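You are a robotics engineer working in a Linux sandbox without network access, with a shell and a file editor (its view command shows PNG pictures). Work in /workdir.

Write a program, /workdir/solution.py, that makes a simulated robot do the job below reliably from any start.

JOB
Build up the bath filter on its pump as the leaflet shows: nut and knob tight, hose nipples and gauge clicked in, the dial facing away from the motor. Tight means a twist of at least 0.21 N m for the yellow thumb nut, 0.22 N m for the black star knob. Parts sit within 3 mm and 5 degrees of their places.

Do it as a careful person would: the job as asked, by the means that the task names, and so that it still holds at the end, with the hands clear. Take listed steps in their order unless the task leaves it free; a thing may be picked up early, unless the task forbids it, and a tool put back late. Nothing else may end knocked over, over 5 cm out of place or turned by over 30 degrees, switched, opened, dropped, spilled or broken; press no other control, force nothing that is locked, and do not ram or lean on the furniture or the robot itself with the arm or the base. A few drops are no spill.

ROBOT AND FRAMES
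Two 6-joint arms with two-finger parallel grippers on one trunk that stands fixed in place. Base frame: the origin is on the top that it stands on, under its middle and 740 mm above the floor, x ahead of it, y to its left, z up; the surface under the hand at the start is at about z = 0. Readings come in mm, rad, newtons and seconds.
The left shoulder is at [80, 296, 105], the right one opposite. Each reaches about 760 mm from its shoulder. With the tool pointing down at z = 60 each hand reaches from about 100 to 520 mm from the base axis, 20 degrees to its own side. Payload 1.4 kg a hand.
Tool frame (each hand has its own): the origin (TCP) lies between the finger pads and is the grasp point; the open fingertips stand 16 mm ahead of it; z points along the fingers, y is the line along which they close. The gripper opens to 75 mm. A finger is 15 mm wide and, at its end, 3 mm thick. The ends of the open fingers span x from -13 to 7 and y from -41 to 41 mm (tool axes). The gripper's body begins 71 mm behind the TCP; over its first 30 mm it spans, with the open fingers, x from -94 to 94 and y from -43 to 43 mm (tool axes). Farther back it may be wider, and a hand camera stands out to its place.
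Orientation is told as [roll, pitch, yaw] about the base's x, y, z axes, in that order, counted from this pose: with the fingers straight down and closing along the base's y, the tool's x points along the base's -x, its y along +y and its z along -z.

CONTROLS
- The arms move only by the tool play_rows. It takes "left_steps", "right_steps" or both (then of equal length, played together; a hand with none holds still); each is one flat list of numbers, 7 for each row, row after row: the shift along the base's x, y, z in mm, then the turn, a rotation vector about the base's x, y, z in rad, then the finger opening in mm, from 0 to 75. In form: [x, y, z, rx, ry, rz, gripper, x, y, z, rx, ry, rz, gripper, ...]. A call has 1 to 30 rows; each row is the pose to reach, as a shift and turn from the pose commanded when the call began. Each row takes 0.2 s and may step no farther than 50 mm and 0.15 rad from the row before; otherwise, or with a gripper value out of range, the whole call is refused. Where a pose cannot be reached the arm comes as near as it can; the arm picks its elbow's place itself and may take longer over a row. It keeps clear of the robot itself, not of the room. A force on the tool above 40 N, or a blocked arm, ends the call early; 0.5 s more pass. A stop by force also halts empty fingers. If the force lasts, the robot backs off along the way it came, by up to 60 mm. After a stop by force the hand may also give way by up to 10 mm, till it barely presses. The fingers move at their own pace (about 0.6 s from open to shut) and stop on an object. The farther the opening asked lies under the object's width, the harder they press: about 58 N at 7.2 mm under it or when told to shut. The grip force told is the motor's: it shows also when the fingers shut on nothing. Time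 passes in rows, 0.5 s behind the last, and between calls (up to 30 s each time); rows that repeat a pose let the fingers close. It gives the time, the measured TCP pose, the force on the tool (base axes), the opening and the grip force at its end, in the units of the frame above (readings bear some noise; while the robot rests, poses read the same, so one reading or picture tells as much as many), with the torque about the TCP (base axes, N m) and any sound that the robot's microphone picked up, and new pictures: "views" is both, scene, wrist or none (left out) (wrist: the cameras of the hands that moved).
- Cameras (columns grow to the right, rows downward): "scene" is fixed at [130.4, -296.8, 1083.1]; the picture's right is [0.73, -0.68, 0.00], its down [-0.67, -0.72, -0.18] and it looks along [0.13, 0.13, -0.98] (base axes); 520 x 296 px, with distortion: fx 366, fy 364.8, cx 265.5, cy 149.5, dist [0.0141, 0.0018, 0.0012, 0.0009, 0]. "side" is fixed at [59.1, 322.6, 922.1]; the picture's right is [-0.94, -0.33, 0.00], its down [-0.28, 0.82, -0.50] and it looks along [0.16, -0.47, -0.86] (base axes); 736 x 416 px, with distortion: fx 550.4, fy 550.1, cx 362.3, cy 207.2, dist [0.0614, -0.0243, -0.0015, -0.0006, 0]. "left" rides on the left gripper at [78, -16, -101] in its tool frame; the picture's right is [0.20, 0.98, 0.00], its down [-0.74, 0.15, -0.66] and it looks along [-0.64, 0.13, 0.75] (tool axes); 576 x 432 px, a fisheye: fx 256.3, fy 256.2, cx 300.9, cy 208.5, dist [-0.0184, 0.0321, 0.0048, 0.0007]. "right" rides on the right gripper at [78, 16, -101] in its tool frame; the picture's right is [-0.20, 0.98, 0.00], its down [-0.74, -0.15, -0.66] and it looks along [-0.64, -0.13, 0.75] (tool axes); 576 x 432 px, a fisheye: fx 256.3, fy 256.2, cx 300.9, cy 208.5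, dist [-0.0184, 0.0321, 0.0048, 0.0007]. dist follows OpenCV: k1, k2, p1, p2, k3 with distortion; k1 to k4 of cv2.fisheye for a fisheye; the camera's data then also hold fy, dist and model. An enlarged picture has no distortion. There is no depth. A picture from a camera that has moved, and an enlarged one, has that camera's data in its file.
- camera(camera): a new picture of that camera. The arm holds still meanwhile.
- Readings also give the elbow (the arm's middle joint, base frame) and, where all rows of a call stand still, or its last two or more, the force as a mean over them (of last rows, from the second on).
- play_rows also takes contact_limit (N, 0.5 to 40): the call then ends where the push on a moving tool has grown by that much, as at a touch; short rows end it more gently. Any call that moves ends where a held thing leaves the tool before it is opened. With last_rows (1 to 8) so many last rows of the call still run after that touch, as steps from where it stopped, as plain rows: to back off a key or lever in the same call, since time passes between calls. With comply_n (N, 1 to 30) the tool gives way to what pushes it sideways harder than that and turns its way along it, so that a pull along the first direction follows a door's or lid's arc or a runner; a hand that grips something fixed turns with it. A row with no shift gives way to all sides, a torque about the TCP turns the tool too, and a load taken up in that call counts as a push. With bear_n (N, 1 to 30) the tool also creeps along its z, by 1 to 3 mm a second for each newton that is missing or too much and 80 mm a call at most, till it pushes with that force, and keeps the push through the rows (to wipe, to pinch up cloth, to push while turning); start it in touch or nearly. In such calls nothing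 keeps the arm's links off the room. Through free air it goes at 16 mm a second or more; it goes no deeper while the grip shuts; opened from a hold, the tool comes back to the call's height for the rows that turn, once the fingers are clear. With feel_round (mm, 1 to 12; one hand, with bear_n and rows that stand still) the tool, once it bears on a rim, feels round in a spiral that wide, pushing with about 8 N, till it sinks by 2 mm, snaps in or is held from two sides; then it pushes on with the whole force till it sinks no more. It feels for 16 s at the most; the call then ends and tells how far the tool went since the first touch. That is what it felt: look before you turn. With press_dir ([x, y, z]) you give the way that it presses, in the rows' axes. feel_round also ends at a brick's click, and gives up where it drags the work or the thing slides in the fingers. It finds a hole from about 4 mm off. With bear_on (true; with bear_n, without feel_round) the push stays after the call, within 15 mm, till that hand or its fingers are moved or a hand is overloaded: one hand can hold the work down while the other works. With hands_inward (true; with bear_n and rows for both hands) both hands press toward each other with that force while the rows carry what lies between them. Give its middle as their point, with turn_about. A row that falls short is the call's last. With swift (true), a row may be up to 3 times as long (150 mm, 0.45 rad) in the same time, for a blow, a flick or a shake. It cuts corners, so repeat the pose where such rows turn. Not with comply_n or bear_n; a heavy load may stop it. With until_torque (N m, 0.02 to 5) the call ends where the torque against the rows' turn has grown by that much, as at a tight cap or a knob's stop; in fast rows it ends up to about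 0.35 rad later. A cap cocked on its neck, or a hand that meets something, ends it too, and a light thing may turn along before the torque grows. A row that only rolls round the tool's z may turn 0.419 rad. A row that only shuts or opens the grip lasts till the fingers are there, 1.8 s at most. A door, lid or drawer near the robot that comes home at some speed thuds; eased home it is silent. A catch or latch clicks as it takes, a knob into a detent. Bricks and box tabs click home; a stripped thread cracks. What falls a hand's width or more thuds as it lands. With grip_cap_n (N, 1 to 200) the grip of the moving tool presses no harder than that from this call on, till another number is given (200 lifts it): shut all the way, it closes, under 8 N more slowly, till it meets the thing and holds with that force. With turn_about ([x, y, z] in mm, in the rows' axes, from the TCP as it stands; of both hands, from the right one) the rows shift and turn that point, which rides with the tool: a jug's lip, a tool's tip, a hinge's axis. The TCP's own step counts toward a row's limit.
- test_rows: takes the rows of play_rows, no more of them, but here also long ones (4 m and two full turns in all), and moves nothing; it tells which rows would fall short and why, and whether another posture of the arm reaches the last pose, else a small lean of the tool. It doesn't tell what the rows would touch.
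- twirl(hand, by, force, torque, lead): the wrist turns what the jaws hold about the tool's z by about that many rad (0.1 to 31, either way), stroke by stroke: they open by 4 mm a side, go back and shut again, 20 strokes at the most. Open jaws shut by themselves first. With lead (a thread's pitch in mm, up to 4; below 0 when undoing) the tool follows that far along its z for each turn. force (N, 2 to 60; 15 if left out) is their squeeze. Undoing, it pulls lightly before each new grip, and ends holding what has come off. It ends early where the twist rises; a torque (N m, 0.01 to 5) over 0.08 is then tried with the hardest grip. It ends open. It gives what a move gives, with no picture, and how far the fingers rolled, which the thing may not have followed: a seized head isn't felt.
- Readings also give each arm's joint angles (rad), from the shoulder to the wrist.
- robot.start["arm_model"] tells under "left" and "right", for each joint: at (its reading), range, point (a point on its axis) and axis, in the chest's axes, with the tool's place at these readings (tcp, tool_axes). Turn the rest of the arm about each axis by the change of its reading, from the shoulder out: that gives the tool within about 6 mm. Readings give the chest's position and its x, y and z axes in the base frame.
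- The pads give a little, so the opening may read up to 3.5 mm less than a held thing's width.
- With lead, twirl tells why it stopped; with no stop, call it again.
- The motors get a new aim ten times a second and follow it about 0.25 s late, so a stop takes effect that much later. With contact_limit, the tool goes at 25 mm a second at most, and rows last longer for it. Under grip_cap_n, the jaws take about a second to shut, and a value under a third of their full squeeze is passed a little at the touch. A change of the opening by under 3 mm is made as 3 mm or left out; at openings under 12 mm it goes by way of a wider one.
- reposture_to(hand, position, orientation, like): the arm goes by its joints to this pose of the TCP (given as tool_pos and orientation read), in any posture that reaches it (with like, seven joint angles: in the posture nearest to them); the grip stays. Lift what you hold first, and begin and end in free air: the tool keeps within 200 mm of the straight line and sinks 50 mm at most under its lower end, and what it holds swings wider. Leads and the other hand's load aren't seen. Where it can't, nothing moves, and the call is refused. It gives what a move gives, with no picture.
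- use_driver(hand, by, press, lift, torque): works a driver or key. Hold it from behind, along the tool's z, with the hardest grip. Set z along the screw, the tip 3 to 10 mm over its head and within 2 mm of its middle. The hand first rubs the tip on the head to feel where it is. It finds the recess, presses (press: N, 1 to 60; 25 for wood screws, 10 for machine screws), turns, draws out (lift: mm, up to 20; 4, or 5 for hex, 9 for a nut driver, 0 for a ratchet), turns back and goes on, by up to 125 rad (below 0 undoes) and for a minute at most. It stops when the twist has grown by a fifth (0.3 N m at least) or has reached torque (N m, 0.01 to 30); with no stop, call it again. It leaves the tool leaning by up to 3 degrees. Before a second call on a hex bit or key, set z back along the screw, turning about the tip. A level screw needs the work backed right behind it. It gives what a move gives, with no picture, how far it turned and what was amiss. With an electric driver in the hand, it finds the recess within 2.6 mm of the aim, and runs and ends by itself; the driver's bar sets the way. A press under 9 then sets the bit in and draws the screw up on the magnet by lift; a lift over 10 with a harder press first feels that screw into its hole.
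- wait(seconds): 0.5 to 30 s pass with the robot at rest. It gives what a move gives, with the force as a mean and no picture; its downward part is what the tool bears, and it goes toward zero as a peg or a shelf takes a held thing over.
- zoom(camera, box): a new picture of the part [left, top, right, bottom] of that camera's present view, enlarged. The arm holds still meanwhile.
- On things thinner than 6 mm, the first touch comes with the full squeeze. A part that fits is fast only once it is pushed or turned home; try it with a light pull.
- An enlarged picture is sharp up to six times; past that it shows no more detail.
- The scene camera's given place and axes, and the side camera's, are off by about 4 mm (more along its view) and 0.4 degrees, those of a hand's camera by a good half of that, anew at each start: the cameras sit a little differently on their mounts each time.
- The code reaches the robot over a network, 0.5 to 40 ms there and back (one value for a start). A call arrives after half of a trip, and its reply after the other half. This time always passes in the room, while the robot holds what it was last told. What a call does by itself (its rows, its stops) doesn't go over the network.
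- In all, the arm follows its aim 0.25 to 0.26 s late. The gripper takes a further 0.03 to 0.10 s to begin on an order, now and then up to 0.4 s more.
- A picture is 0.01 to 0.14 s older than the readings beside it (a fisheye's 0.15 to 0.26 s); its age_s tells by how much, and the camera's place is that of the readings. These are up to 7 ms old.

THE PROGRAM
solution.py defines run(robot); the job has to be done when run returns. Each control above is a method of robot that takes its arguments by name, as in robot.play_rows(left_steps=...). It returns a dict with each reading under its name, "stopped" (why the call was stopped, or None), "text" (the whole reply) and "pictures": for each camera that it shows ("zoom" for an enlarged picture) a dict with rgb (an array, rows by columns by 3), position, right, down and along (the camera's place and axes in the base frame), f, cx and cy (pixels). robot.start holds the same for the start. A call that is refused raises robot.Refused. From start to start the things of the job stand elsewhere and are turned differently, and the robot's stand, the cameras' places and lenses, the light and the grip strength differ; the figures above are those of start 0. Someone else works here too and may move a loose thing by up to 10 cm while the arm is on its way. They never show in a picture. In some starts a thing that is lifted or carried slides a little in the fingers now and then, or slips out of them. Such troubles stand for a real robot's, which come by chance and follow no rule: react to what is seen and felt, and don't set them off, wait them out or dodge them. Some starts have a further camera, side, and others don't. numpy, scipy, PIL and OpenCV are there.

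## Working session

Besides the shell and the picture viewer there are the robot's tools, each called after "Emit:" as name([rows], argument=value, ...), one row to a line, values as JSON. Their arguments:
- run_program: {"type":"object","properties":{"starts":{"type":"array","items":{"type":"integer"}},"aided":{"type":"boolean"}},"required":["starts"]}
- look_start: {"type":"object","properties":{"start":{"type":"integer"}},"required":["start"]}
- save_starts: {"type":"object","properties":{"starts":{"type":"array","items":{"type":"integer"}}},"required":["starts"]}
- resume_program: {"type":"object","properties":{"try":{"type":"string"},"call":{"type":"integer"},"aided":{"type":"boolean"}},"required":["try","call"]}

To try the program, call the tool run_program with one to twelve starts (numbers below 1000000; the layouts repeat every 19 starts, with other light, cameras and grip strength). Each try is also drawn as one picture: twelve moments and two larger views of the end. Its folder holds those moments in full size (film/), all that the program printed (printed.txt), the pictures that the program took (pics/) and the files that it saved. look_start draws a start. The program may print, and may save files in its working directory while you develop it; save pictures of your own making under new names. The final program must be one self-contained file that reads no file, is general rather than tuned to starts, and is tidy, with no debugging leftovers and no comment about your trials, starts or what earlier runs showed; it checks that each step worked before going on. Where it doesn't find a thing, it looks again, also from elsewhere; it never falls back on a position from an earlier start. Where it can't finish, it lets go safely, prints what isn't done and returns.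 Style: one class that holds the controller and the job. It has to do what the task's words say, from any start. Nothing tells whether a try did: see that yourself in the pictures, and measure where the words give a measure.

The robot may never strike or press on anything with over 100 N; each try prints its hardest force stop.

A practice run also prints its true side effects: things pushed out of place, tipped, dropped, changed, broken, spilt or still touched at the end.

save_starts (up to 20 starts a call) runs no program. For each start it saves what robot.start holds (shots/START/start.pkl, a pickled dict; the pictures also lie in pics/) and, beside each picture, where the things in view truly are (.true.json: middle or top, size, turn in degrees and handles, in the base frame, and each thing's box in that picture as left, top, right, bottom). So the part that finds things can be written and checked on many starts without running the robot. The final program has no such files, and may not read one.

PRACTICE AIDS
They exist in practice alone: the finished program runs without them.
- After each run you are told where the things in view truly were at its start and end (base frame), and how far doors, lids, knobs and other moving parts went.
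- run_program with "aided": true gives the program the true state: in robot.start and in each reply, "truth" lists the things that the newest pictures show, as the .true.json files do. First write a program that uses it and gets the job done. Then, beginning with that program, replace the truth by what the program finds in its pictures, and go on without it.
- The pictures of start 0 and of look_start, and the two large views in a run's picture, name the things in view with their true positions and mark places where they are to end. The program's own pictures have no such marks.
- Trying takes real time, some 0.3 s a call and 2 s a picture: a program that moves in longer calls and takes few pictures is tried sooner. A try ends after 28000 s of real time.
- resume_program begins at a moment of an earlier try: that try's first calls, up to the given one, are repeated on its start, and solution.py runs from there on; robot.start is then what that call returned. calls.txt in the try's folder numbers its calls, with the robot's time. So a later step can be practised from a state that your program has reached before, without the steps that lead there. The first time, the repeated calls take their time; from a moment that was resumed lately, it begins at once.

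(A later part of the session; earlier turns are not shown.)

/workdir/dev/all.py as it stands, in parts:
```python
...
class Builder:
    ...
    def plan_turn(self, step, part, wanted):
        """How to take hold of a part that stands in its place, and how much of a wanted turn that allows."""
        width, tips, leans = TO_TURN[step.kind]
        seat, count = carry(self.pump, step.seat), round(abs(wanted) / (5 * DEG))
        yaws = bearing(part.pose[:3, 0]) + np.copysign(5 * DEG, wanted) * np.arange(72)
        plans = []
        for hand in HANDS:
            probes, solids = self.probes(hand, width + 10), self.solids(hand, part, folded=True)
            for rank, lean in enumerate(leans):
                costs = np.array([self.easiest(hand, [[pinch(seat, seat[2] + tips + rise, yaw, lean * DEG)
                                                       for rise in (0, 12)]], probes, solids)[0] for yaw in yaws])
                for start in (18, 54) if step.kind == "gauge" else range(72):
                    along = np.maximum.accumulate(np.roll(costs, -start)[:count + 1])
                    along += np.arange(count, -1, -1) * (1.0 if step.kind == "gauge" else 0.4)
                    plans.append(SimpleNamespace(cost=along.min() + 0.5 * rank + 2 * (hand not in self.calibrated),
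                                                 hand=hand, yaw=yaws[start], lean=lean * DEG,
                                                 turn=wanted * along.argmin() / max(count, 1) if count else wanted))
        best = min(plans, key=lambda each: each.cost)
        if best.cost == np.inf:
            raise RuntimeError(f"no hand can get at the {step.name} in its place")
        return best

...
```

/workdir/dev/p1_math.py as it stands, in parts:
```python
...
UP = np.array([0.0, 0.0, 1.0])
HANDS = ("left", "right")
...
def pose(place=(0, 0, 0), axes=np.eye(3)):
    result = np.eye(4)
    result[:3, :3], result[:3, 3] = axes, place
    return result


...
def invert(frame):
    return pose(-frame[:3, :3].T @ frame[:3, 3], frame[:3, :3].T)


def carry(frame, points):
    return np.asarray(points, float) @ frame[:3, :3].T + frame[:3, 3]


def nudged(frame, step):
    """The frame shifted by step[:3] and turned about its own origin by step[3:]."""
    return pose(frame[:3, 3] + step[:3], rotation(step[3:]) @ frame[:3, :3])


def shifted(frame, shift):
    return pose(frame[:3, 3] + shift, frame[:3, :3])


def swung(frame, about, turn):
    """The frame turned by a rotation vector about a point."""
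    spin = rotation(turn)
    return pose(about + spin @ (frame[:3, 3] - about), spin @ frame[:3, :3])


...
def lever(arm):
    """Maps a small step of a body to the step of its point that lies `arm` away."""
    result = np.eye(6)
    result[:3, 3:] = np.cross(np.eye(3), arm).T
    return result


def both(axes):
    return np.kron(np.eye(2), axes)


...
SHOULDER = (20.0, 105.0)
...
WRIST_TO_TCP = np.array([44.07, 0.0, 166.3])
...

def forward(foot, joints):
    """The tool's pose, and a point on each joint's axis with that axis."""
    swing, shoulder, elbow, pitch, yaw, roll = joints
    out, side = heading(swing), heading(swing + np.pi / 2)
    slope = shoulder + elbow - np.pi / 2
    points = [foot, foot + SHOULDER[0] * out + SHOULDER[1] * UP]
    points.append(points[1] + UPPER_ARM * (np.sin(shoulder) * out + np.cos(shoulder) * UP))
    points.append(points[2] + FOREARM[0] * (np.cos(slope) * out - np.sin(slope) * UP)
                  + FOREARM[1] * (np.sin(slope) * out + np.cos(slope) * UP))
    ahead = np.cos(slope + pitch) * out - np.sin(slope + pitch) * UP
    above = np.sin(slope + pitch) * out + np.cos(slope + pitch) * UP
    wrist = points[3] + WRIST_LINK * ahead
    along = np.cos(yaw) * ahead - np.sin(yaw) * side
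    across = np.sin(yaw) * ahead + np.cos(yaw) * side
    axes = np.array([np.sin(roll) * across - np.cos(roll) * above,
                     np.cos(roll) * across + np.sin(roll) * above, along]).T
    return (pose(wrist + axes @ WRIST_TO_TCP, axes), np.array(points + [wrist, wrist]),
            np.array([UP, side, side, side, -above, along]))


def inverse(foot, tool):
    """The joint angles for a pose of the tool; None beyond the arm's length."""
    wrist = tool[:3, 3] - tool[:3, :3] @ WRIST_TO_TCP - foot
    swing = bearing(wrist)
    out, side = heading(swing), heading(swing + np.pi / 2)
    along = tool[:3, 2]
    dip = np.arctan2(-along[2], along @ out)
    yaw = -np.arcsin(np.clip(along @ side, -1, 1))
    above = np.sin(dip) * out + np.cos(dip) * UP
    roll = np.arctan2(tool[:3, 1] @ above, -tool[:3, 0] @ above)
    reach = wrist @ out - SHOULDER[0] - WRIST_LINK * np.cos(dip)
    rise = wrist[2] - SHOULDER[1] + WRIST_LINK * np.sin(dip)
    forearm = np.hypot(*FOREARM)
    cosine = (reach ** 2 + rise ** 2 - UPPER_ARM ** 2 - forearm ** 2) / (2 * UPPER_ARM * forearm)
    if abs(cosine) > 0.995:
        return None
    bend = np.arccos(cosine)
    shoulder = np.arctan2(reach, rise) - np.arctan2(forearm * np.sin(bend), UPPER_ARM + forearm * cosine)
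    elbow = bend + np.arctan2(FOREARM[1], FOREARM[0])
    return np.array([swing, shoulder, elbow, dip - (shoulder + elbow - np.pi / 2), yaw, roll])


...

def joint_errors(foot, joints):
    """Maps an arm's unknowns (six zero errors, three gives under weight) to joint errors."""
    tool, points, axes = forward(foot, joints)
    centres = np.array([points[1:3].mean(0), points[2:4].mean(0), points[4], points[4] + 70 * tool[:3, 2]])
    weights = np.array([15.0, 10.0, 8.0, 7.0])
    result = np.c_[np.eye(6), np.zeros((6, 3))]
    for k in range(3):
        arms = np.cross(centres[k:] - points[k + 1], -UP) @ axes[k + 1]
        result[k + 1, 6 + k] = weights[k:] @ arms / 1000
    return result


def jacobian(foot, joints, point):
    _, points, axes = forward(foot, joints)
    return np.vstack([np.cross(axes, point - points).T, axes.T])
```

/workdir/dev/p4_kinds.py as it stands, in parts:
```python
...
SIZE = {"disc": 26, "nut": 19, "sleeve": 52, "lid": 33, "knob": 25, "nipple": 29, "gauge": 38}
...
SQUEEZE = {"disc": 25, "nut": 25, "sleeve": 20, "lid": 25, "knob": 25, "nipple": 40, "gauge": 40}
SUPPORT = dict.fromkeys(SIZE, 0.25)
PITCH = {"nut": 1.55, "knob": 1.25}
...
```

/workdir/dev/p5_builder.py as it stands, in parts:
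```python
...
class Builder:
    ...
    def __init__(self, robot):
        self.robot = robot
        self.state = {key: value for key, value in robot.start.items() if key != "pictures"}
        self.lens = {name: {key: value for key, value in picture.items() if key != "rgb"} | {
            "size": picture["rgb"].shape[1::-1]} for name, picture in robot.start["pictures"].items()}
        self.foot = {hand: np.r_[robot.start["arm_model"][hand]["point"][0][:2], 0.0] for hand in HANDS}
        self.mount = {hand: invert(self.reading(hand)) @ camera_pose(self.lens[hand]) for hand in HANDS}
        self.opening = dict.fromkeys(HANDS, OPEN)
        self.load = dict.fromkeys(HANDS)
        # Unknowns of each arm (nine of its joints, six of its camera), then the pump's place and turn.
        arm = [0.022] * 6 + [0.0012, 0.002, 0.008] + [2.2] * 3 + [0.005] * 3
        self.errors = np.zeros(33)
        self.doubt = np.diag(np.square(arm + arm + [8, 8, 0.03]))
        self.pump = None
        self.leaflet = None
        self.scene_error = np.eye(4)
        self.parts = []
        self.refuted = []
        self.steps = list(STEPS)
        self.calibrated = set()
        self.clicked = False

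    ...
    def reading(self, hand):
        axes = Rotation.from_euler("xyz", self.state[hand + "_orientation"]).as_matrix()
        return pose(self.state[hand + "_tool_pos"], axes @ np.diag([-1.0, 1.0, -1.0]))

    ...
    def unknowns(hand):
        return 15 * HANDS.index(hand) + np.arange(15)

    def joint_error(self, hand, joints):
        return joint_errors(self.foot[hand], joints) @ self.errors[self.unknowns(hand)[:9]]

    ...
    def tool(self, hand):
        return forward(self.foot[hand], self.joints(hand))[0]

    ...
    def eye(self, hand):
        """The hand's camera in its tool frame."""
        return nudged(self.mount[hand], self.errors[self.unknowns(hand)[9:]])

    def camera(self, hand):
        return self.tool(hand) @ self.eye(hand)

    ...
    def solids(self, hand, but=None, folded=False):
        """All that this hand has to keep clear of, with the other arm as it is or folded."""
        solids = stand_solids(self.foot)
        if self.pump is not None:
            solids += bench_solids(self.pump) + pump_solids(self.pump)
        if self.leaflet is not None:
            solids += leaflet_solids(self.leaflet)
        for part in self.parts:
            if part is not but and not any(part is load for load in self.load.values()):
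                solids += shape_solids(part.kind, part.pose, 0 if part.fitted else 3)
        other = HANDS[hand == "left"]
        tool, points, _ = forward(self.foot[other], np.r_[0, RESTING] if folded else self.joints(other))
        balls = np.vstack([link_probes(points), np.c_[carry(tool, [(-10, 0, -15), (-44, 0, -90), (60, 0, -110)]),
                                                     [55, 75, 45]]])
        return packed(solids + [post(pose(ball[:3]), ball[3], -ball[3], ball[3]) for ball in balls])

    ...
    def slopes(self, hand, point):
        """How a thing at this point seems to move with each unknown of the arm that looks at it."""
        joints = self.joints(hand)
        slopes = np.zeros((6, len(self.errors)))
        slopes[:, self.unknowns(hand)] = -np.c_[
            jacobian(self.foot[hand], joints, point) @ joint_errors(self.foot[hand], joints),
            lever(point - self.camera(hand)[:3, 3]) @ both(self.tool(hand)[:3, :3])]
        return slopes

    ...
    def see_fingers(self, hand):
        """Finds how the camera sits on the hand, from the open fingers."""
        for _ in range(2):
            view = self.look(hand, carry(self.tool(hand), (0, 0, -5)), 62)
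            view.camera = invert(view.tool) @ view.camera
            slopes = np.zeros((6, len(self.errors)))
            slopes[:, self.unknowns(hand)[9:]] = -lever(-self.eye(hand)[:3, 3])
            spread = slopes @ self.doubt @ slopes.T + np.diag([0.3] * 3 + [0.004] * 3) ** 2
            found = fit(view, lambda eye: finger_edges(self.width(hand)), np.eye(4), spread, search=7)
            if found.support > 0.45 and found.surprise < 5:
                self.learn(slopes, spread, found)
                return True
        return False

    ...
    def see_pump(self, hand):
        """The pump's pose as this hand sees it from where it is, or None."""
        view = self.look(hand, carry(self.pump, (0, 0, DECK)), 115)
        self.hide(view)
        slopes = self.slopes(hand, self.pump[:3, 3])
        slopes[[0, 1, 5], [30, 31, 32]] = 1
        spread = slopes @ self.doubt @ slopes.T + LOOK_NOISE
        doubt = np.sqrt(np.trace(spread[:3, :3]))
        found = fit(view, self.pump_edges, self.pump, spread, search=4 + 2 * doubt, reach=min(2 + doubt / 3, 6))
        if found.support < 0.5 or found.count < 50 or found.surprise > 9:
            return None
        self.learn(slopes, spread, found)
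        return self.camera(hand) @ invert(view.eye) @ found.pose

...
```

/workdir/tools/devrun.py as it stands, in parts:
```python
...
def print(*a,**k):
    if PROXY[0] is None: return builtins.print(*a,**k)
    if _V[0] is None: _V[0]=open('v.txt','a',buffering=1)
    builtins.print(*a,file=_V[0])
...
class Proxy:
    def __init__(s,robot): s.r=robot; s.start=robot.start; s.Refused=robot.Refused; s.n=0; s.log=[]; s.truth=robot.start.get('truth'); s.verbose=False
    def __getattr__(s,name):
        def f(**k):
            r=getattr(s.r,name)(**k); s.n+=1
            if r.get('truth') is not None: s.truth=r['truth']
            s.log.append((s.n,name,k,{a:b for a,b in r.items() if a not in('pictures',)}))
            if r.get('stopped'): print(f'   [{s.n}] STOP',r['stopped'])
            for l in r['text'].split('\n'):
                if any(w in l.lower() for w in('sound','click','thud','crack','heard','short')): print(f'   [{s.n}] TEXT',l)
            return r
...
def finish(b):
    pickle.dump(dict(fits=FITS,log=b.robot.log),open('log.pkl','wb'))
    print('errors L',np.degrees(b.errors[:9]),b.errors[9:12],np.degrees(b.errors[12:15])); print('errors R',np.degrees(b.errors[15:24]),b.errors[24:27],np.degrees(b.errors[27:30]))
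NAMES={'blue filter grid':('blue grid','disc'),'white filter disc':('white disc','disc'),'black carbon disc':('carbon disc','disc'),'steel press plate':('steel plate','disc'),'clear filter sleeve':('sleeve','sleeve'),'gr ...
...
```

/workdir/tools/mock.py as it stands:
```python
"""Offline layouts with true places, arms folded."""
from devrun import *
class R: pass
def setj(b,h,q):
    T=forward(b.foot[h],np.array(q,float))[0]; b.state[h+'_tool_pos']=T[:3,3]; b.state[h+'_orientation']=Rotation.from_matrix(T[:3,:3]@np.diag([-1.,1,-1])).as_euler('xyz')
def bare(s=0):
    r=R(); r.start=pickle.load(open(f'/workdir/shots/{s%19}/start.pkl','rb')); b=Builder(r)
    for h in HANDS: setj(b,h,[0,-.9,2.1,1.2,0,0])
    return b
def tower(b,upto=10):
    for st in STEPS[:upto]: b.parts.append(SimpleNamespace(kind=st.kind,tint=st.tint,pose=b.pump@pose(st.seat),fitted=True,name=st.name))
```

```bash
cd /workdir; python3 - <<'E'
import re,glob
def sub(f,a,b,n=1):
    s=open(f).read(); assert a in s,(f,a); 
    if n==1: assert s.count(a)==1,(f,a,s.count(a))
    open(f,'w').write(s.replace(a,b))
f='dev/p1_math.py'
sub(f,'''def forward(foot, joints):
    """The tool's pose, and a point on each joint's axis with that axis."""''','''def forward(base, joints):
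    """The tool's pose, and a point on each joint's axis with that axis, for an arm that stands at `base`."""''')
sub(f,"points = [foot, foot + SHOULDER[0] * out + SHOULDER[1] * UP]","points = [0 * UP, SHOULDER[0] * out + SHOULDER[1] * UP]")
sub(f,'''    return (pose(wrist + axes @ WRIST_TO_TCP, axes), np.array(points + [wrist, wrist]),
            np.array([UP, side, side, side, -above, along]))''','''    return (base @ pose(wrist + axes @ WRIST_TO_TCP, axes), carry(base, points + [wrist, wrist]),
            np.array([UP, side, side, side, -above, along]) @ base[:3, :3].T)''')
sub(f,'''def inverse(foot, tool):''','''def inverse(base, tool):''')
sub(f,'''    wrist = tool[:3, 3] - tool[:3, :3] @ WRIST_TO_TCP - foot
''','''    tool = invert(base) @ tool
    wrist = tool[:3, 3] - tool[:3, :3] @ WRIST_TO_TCP
''')
sub(f,'def joint_errors(foot, joints):','def joint_errors(joints):')
sub(f,'''    tool, points, axes = forward(foot, joints)
    centres''','''    tool, points, axes = forward(np.eye(4), joints)
    centres''')
sub(f,'''def jacobian(foot, joints, point):
    _, points, axes = forward(foot, joints)''','''def jacobian(base, joints, point):
    _, points, axes = forward(base, joints)''')
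for f in glob.glob('dev/p[5-9]*.py'):
    s=open(f).read()
    s=re.sub(r'(forward|inverse|jacobian)\(self\.foot\[(\w+)\]',r'\1(self.base[\2]',s)
    s=s.replace('joint_errors(self.foot[hand], joints)','joint_errors(joints)')
    open(f,'w').write(s)
f='dev/p5_builder.py'
sub(f,'''        # Unknowns of each arm (nine of its joints, six of its camera), then the pump's place and turn.
        arm = [0.022] * 6 + [0.0012, 0.002, 0.008] + [2.2] * 3 + [0.005] * 3
        self.errors = np.zeros(33)
        self.doubt = np.diag(np.square(arm + arm + [8, 8, 0.03]))
''','''        # Unknowns of each arm (nine of its joints, six of its camera, five of its base), then three of the pump.
        own = [0.022] * 6 + [0.0012, 0.002, 0.006] + [2.2] * 3 + [0.005] * 3 + [4, 3, 1.5, 0.006, 0.008]
        shared = [0] * 15 + [0, 0, 1.5, 0.006, 0.02]
        self.errors = np.zeros(43)
        self.doubt = np.diag(np.square(own + own + [12, 9, 0.03]))
        self.doubt[:40, :40] += np.kron(np.ones((2, 2)), np.diag(np.square(shared)))
''')
sub(f,'''        self.mount = {''','''        self.base = {hand: pose(self.foot[hand]) for hand in HANDS}
        self.mount = {''')
sub(f,"return 15 * HANDS.index(hand) + np.arange(15)","return 20 * HANDS.index(hand) + np.arange(20)")
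sub(f,"read = inverse(self.base[hand], self.reading(hand))","read = inverse(pose(self.foot[hand]), self.reading(hand))")
sub(f,"return forward(self.base[hand], joints - self.joint_error(hand, read))[0]","return forward(pose(self.foot[hand]), joints - self.joint_error(hand, read))[0]")
sub(f,"self.errors[self.unknowns(hand)[9:]])","self.errors[self.unknowns(hand)[9:15]])")
sub(f,'''            lever(point - self.camera(hand)[:3, 3]) @ both(self.tool(hand)[:3, :3])]''','''            lever(point - self.camera(hand)[:3, 3]) @ both(self.tool(hand)[:3, :3]),
            lever(point - self.foot[hand])[:, :5]]''')
sub(f,'''        if self.pump is not None:
            change = nudged(self.pump, np.r_[self.errors[30:32], 0, 0, 0, self.errors[32]]) @ invert(self.pump)
            self.pump, self.scene_error, self.errors[30:] = change @ self.pump, change @ self.scene_error, 0
''','''        for hand in HANDS:
            self.base[hand] = nudged(pose(self.foot[hand]), np.r_[self.errors[self.unknowns(hand)[15:]], 0])
        if self.pump is not None:
            x, y, turn = self.errors[-3:]
            change = shifted(swung(np.eye(4), self.pump[:3, 3], UP * turn), (x, y, 0))
            self.pump, self.scene_error, self.errors[-3:] = change @ self.pump, change @ self.scene_error, 0
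''')
sub(f,"slopes[:, self.unknowns(hand)[9:]] = -lever","slopes[:, self.unknowns(hand)[9:15]] = -lever")
sub(f,"slopes[[0, 1, 5], [30, 31, 32]] = 1","slopes[[0, 1, 5], [-3, -2, -1]] = 1")
sub('dev/p4_kinds.py',"SUPPORT = dict.fromkeys(SIZE, 0.25)","SUPPORT = dict.fromkeys(SIZE, 0.35)")
f='tools/devrun.py'
sub(f,'''    print('errors L',np.degrees(b.errors[:9]),b.errors[9:12],np.degrees(b.errors[12:15])); print('errors R',np.degrees(b.errors[15:24]),b.errors[24:27],np.degrees(b.errors[27:30]))''',
'''    for h in HANDS:
        e=b.errors[b.unknowns(h)]; print('errors',h,np.degrees(e[:9]),e[9:12],np.degrees(e[12:15]),'base',e[15:18],np.degrees(e[18:]))
    print('scene_error',b.scene_error[:2,3],'pump',None if b.pump is None else b.pump[:2,3])
    print('time',{k:(v[0],round(v[1])) for k,v in b.robot.spent.items()},'cpu %d'%time.process_time())''')
sub(f,"s.verbose=False","s.verbose=False; s.spent={}")
sub(f,"r=getattr(s.r,name)(**k); s.n+=1","t=time.time(); r=getattr(s.r,name)(**k); s.n+=1; c=s.spent.setdefault(name,[0,0]); c[0]+=1; c[1]+=time.time()-t")
sub('tools/mock.py',"T=forward(b.foot[h],","T=forward(pose(b.foot[h]),")
E
grep -n "forward(\|inverse(" dev/p*.py | grep -v "self.base" ; export OMP_NUM_THREADS=1 OPENBLAS_NUM_THREADS=1; time python3 /tmp/f2.py 11
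```

```text
dev/p1_math.py:110:def forward(base, joints):
dev/p1_math.py:130:def inverse(base, tool):
dev/p1_math.py:162:    tool, points, axes = forward(np.eye(4), joints)
dev/p1_math.py:173:    _, points, axes = forward(base, joints)
dev/p5_builder.py:50:        read = inverse(pose(self.foot[hand]), self.reading(hand))
dev/p5_builder.py:61:        return forward(pose(self.foot[hand]), joints - self.joint_error(hand, read))[0]
11 r31:2 r31:6 r31:3 r23:4 r23:4 r23:4 r23:4 r38:0 r26:3 r28:0 r30:5 r32:3 r40:8 6s
real	0m6.996s
user	0m6.018s
sys	0m0.954s
```

Emit:
run_program(starts=[11,16])

```text
start 11: the program ran to its end; ended at 1518 s after 1011 calls; force stops 0; side effects: none; picture: runs/023_start11/film.png
truly, at the start (base frame, mm): blue filter grid middle [228.0, 17.0, 4.0], turned 136.0 degrees; white filter disc middle [50.0, 98.0, 4.0], turned 112.0 degrees; blue filter grid middle [147.0, -133.0, 4.0], turned -163.0 degrees; black carbon disc middle [361.0, 108.0, 4.0], turned 137.0 degrees; blue filter grid middle [223.0, 107.0, 4.0], turned -160.0 degrees; steel press plate middle [325.0, -11.0, 4.0], turned -67.0 degrees; clear filter sleeve middle [374.0, -386.0, 40.0], turned -19.0 degrees; grey filter lid middle [198.0, -347.0, 7.0], turned 61.0 degrees; yellow thumb nut middle [180.0, -63.0, 7.0], turned 163.0 degrees; black star knob middle [195.0, -429.0, 15.0], turned 127.0 degrees; red hose nipple middle [374.0, -277.0, 9.0], turned -22.0 degrees; blue hose nipple middle [307.0, -451.0, 9.0], turned 168.0 degrees; pressure gauge middle [477.0, -414.0, 10.0], turned -132.0 degrees; filter leaflet middle [545.0, -111.0, 133.0], turned -99.0 degrees; fittings holder middle [278.0, -555.0, 12.0], turned -90.0 degrees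; green lens middle [328.0, -713.0, 23.0], turned -90.0 degrees
truly, at the end (base frame, mm): blue filter grid middle [283.0, -199.0, 60.0], turned 103.0 degrees; white filter disc middle [283.0, -200.0, 68.0], turned -41.0 degrees; blue filter grid middle [283.0, -200.0, 92.0], turned -165.0 degrees; black carbon disc middle [283.0, -199.0, 84.0], turned 127.0 degrees; blue filter grid middle [283.0, -199.0, 76.0], turned 150.0 degrees; steel press plate middle [283.0, -200.0, 100.0], turned -89.0 degrees; clear filter sleeve middle [283.0, -200.0, 90.0], turned 21.0 degrees; grey filter lid middle [283.0, -200.0, 131.0], turned 141.0 degrees; yellow thumb nut middle [283.0, -200.0, 111.0], turned 68.0 degrees; black star knob middle [283.0, -200.0, 152.0], turned -169.0 degrees; red hose nipple middle [374.0, -277.0, 9.0], turned -22.0 degrees; blue hose nipple middle [307.0, -451.0, 9.0], turned 168.0 degrees; pressure gauge middle [283.0, -262.0, 69.0], turned -165.0 degrees; fittings holder middle [278.0, -555.0, 12.0], turned -90.0 degrees; filter leaflet middle [545.0, -111.0, 133.0], turned -99.0 degrees
gauge: the gauge is not where it was
gauge: the gauge does not click in
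gauge: the gauge does not click in
gauge: the gauge does not click in
gauge: the gauge does not click in
gauge: the gauge does not click in
Not done: gauge, blue nipple, red nipple (the gauge does not click in)
left: 3 real 3338 s

start 16: the program ran to its end; ended at 1531 s after 898 calls; force stops 0; side effects: none; picture: runs/023_start16/film.png
truly, at the start (base frame, mm): blue filter grid middle [215.0, 567.0, 4.0], turned 163.0 degrees; white filter disc middle [355.0, 393.0, 4.0], turned -85.0 degrees; blue filter grid middle [323.0, 470.0, 4.0], turned -26.0 degrees; black carbon disc middle [218.0, 278.0, 4.0], turned -144.0 degrees; blue filter grid middle [348.0, 223.0, 4.0], turned 118.0 degrees; steel press plate middle [-33.0, 350.0, 4.0], turned -148.0 degrees; clear filter sleeve middle [105.0, 161.0, 40.0], turned 81.0 degrees; grey filter lid middle [252.0, -85.0, 7.0], turned -58.0 degrees; yellow thumb nut middle [22.0, 166.0, 7.0], turned 103.0 degrees; black star knob middle [78.0, -41.0, 15.0], turned -14.0 degrees; red hose nipple middle [146.0, 49.0, 9.0], turned -88.0 degrees; blue hose nipple middle [322.0, 26.0, 9.0], turned -17.0 degrees; pressure gauge middle [359.0, -157.0, 10.0], turned -109.0 degrees; filter leaflet middle [513.0, 187.0, 133.0], turned -88.0 degrees; green lens middle [278.0, -363.0, 23.0], turned -90.0 degrees; green lens middle [278.0, -447.0, 23.0], turned -90.0 degrees
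truly, at the end (base frame, mm): blue filter grid middle [233.0, 151.0, 76.0], turned 67.0 degrees; white filter disc middle [234.0, 150.0, 68.0], turned -143.0 degrees; blue filter grid middle [234.0, 150.0, 60.0], turned -92.0 degrees; black carbon disc middle [233.0, 149.0, 84.0], turned -111.0 degrees; blue filter grid middle [234.0, 150.0, 92.0], turned 131.0 degrees; steel press plate middle [233.0, 150.0, 100.0], turned 117.0 degrees; clear filter sleeve middle [233.0, 150.0, 90.0], turned 51.0 degrees; grey filter lid middle [233.0, 149.0, 131.0], turned -28.0 degrees; yellow thumb nut middle [233.0, 150.0, 111.0], turned 164.0 degrees; black star knob middle [233.0, 150.0, 152.0], turned -129.0 degrees; red hose nipple middle [146.0, 49.0, 9.0], turned -88.0 degrees; blue hose nipple middle [348.0, 299.0, 9.0], turned -95.0 degrees; pressure gauge middle [233.0, 88.0, 68.0], turned -89.0 degrees; green lens middle [278.0, -363.0, 23.0], turned -90.0 degrees; spectacle frame middle [197.0, -405.0, 24.0], turned -90.0 degrees; fittings holder middle [228.0, -205.0, 12.0], turned -90.0 degrees
second blue grid: the second blue grid cannot be lined up
blue nipple: no hand can take the blue nipple where it lies
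blue nipple: there is no clear way for the left arm
blue nipple: there is no clear way for the left arm
blue nipple: there is no clear way for the left arm
blue nipple: there is no clear way for the left arm
blue nipple: there is no clear way for the left arm
Not done: blue nipple, red nipple (there is no clear way for the left arm)
left: 2 real 3110 s
```

```bash
cd /workdir; tail -5 runs/023_start11/v.txt; tail -5 runs/023_start16/v.txt; grep -v " fit[0-9]" runs/023_start11/v.txt | cut -c1-220 | head -150
```

```text
errors left [-0.83  0.5   0.12 -0.42  0.37  1.45  0.04  0.02  0.16] [ 4.59  1.13 -1.6 ] [-0.1   0.1  -0.04] base [ 2.18  0.66 -0.97] [ 0.2  -1.29]
errors right [-0.1   0.6   0.39  1.53  0.7   0.36  0.04 -0.05  0.37] [ 2.46 -0.74 -1.3 ] [-0.27 -0.08 -0.14] base [ 1.73 -1.79 -2.62] [ 0.16 -1.36]
scene_error [-10.54   2.6 ] pump [ 276.35 -202.3 ]
time {'zoom': (389, 628), 'play_rows': (622, 2447)} cpu 274
!! left: 3 real 3338 s
errors left [ 0.67  0.54 -0.46  1.5   1.29  1.84  0.04  0.07  0.23] [ 1.41 -2.73  2.44] [0.09 0.   0.15] base [ 1.84 -0.51 -1.53] [ 0.1  -0.95]
errors right [ 0.3   0.71 -0.32 -1.61 -0.89  2.4   0.01 -0.09  0.34] [ 4.45 -1.33  0.23] [-0.16 -0.15 -0.04] base [-9.01 -5.76 -1.38] [-0.05 -0.44]
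scene_error [-12.43  -0.15] pump [228.55 149.71]
time {'zoom': (284, 466), 'play_rows': (614, 2360)} cpu 294
!! left: 2 real 3110 s
pump [ 288.43 -202.73] 0 leaflet True
parts blue nipple 312,-453 1.06 h-15 | light disc 57,93 0.99 | light disc 331,-14 0.98 | blue disc 229,102 0.98 | blue disc 234,13 0.98 | yellow nut 184,-66 0.98 | blue disc 153,-135 0.98 | dark disc 366,104 0.92 | dark 
pump [ 288.43 -202.73] 0 leaflet True
parts blue nipple 312,-453 1.06 h-15 | light disc 331,-14 0.99 | light disc 57,93 0.98 | blue disc 234,13 0.98 | blue disc 229,102 0.98 | yellow nut 184,-66 0.98 | blue disc 153,-135 0.98 | red nipple 379,-281 0.95 h70 |
pump [ 288.43 -202.73] 0 leaflet True
parts blue nipple 312,-453 1.06 h-15 | light disc 331,-14 0.99 | light disc 57,93 0.99 | blue disc 234,13 0.98 | blue disc 229,102 0.98 | yellow nut 184,-66 0.98 | blue disc 153,-135 0.98 | red nipple 379,-281 0.96 h70 |
== checkpoint 53 t=53.9 first blue grid
PLAN first blue grid [234.22  13.33] right lean 31 cost 2.5  (1.8s)
  [69] t=95 pick -> True
  [91] t=114 aim -> 5.76
  [92] t=120 lower -> True
  [96] t=124 see_standing -> -0.27
== checkpoint 96 t=123.7 white disc
PLAN white disc [48.68 97.83] left lean -15 cost 11.1 via [100. 120.] (5.5s)
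  [113] t=161 pick -> True
  [118] t=169 put_down -> None
PLAN white disc [100. 120.] right lean 31 cost 2.6  (0.6s)
  [130] t=190 pick -> True
  [138] t=199 aim -> 0.17
  [139] t=204 lower -> True
  [143] t=208 see_standing -> 0.17
== checkpoint 143 t=207.7 second blue grid
PLAN second blue grid [220.15 104.27] right lean 31 cost 3.4  (0.9s)
  [154] t=224 pick -> True
  [160] t=230 aim -> 5.41
  [161] t=235 lower -> True
  [165] t=238 see_standing -> -0.55
== checkpoint 165 t=238.5 carbon disc
PLAN carbon disc [357.1  104.98] right lean 23 cost 4.0  (0.3s)
  [176] t=254 pick -> True
  [184] t=262 aim -> 6.11
  [185] t=267 lower -> True
  [189] t=271 see_standing -> -1.09
== checkpoint 189 t=270.6 third blue grid
PLAN third blue grid [ 143.06 -133.68] right lean 23 cost 4.1  (0.6s)
  [200] t=287 pick -> True
  [208] t=296 aim -> 0.00
  [209] t=300 lower -> True
  [213] t=303 see_standing -> -0.01
== checkpoint 213 t=303.3 steel plate
PLAN steel plate [321.02 -13.99] right lean 23 cost 4.0  (0.8s)
  [224] t=319 pick -> True
  [232] t=326 aim -> 5.93
  [233] t=331 lower -> True
  [237] t=334 see_standing -> -0.49
== checkpoint 237 t=333.8 thumb nut
PLAN thumb nut [174.46 -64.74] right lean 23 cost 4.2  (0.8s)
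  [248] t=350 pick -> True
  [261] t=362 aim -> 5.76
  [262] t=366 lower -> True
  [266] t=369 see_standing -> 9.62
  [266] t=369 plan_turn -> right lean 15 turn -140 cost 3.1
  [269] t=375 see_standing -> 9.02
  [271] t=378 straddle -> 9.02
  [297] t=452 see_standing -> 6.05
  [324] t=526 see_standing -> 2.70
  [351] t=601 see_standing -> -1.03
   [354] STOP stopped in row 20 (right hand): the torque grew by the amount asked; the commanded pose is now the measured one
  [358] t=616 see_standing -> -1.78
   [361] STOP stopped in row 9 (right hand): the torque grew by the amount asked; the commanded pose is now the measured one
  [365] t=627 see_standing -> -1.69
  [366] t=628 screw -> None
== checkpoint 366 t=628.3 sleeve
PLAN sleeve [ 366.03 -388.94] right lean 30 cost 0.6  (0.2s)
  [375] t=644 pick -> True
  [383] t=652 aim -> 0.70
  [384] t=658 lower -> True
  [388] t=662 see_standing -> -1.13
== checkpoint 388 t=661.5 lid
PLAN lid [ 190.54 -347.75] right lean 18 cost 3.1  (0.7s)
  [399] t=679 pick -> True
  [407] t=690 aim -> 1.40
  [408] t=694 lower -> True
  [412] t=696 see_standing -> -0.15
== checkpoint 412 t=696.2 star knob
PLAN star knob [ 185.86 -429.19] right lean 28 cost 0.4  (0.2s)
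  [422] t=714 pick -> True
  [445] t=736 aim -> 2.27
  [446] t=738 lower -> True
  [450] t=741 see_standing -> 7.49
  [450] t=741 plan_turn -> right lean 15 turn -140 cost 4.2
  [453] t=746 see_standing -> 6.77
  [456] t=751 straddle -> 6.77
  [482] t=824 see_standing -> 4.53
  [509] t=899 see_standing -> 2.10
  [536] t=974 see_standing -> -0.36
   [539] STOP stopped in row 13 (right hand): the torque grew by the amount asked; the commanded pose is now the measured one
  [543] t=988 see_standing -> -0.54
   [546] STOP stopped in row 6 (right hand): the torque grew by the amount asked; the commanded pose is now the measured one
  [550] t=998 see_standing -> -0.65
  [551] t=1000 screw -> None
== checkpoint 551 t=999.7 gauge
PLAN gauge [ 468.43 -417.99] right lean 30 cost 4.5  (0.2s)
!! gauge: the gauge is not where it was
pump [ 277.49 -202.  ] -1 leaflet True
parts blue nipple 299,-453 1.06 h-15 | red nipple 367,-281 0.96 h70 | dark gauge 469,-418 0.68 h-45 | dark knob 180,364 0.43
  [571] t=1012 recover -> None
PLAN gauge [ 469.24 -418.5 ] right lean 30 cost 4.5  (0.1s)
  [583] t=1039 pick -> True
  [602] t=1061 aim -> 1.26
  [605] t=1066 insert -> True
  [609] t=1069 see_standing -> 0.66
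  [609] t=1069 plan_turn -> right lean 0 turn 25 cost 24.7
  [612] t=1077 see_standing -> 1.01
  [613] t=1080 straddle -> 1.01
  [620] t=1088 see_standing -> 0.48
  [620] t=1088 plan_turn -> right lean 10 turn 0 cost 23.7
  [623] t=1091 see_standing -> 0.54
  [626] t=1096 straddle -> 0.54
  [631] t=1101 see_standing -> 0.72
  [631] t=1101 plan_turn -> right lean 10 turn 0 cost 23.7
  [634] t=1104 see_standing -> 0.60
  [637] t=1108 straddle -> 0.60
  [642] t=1114 see_standing -> 0.47
  [642] t=1114 plan_turn -> right lean 10 turn 0 cost 23.7
  [645] t=1117 see_standing -> 0.65
  [648] t=1121 straddle -> 0.65
  [653] t=1127 see_standing -> -0.29
  [653] t=1127 plan_turn -> right lean 10 turn 5 cost 23.2
  [656] t=1130 see_standing -> 0.89
  [659] t=1134 straddle -> 0.89
  [666] t=1142 see_standing -> 0.50
  [666] t=1142 plan_turn -> right lean 10 turn 0 cost 23.8
  [669] t=1145 see_standing -> 0.45
  [672] t=1149 straddle -> 0.45
  [677] t=1155 see_standing -> 0.06
!! gauge: the gauge does not click in
pump [ 276.53 -202.19] -1 leaflet True
parts blue nipple 299,-453 1.07 h-15 | red nipple 367,-279 0.93 h70 | dark knob 262,-367 0.44 | dark knob 179,363 0.43
  [695] t=1159 recover -> None
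  [695] t=1159 plan_turn -> right lean 10 turn 0 cost 23.6
  [698] t=1174 see_standing -> 0.41
  [701] t=1179 straddle -> 0.41
  [706] t=1184 see_standing -> 0.19
  [706] t=1184 plan_turn -> right lean 10 turn 0 cost 23.8
  [709] t=1187 see_standing -> 0.34
  [712] t=1192 straddle -> 0.34
  [717] t=1197 see_standing -> 0.45
  [717] t=1197 plan_turn -> right lean 10 turn 0 cost 23.8
  [720] t=1200 see_standing -> 0.38
  [723] t=1205 straddle -> 0.38
  [728] t=1210 see_standing -> 0.19
  [728] t=1210 plan_turn -> right lean 10 turn 0 cost 23.8
  [731] t=1213 see_standing -> 0.39
  [734] t=1218 straddle -> 0.39
  [739] t=1223 see_standing -> 0.32
  [739] t=1223 plan_turn -> right lean 10 turn 0 cost 23.9
  [742] t=1226 see_standing -> 0.15
  [745] t=1231 straddle -> 0.15
  [750] t=1236 see_standing -> 0.04
```

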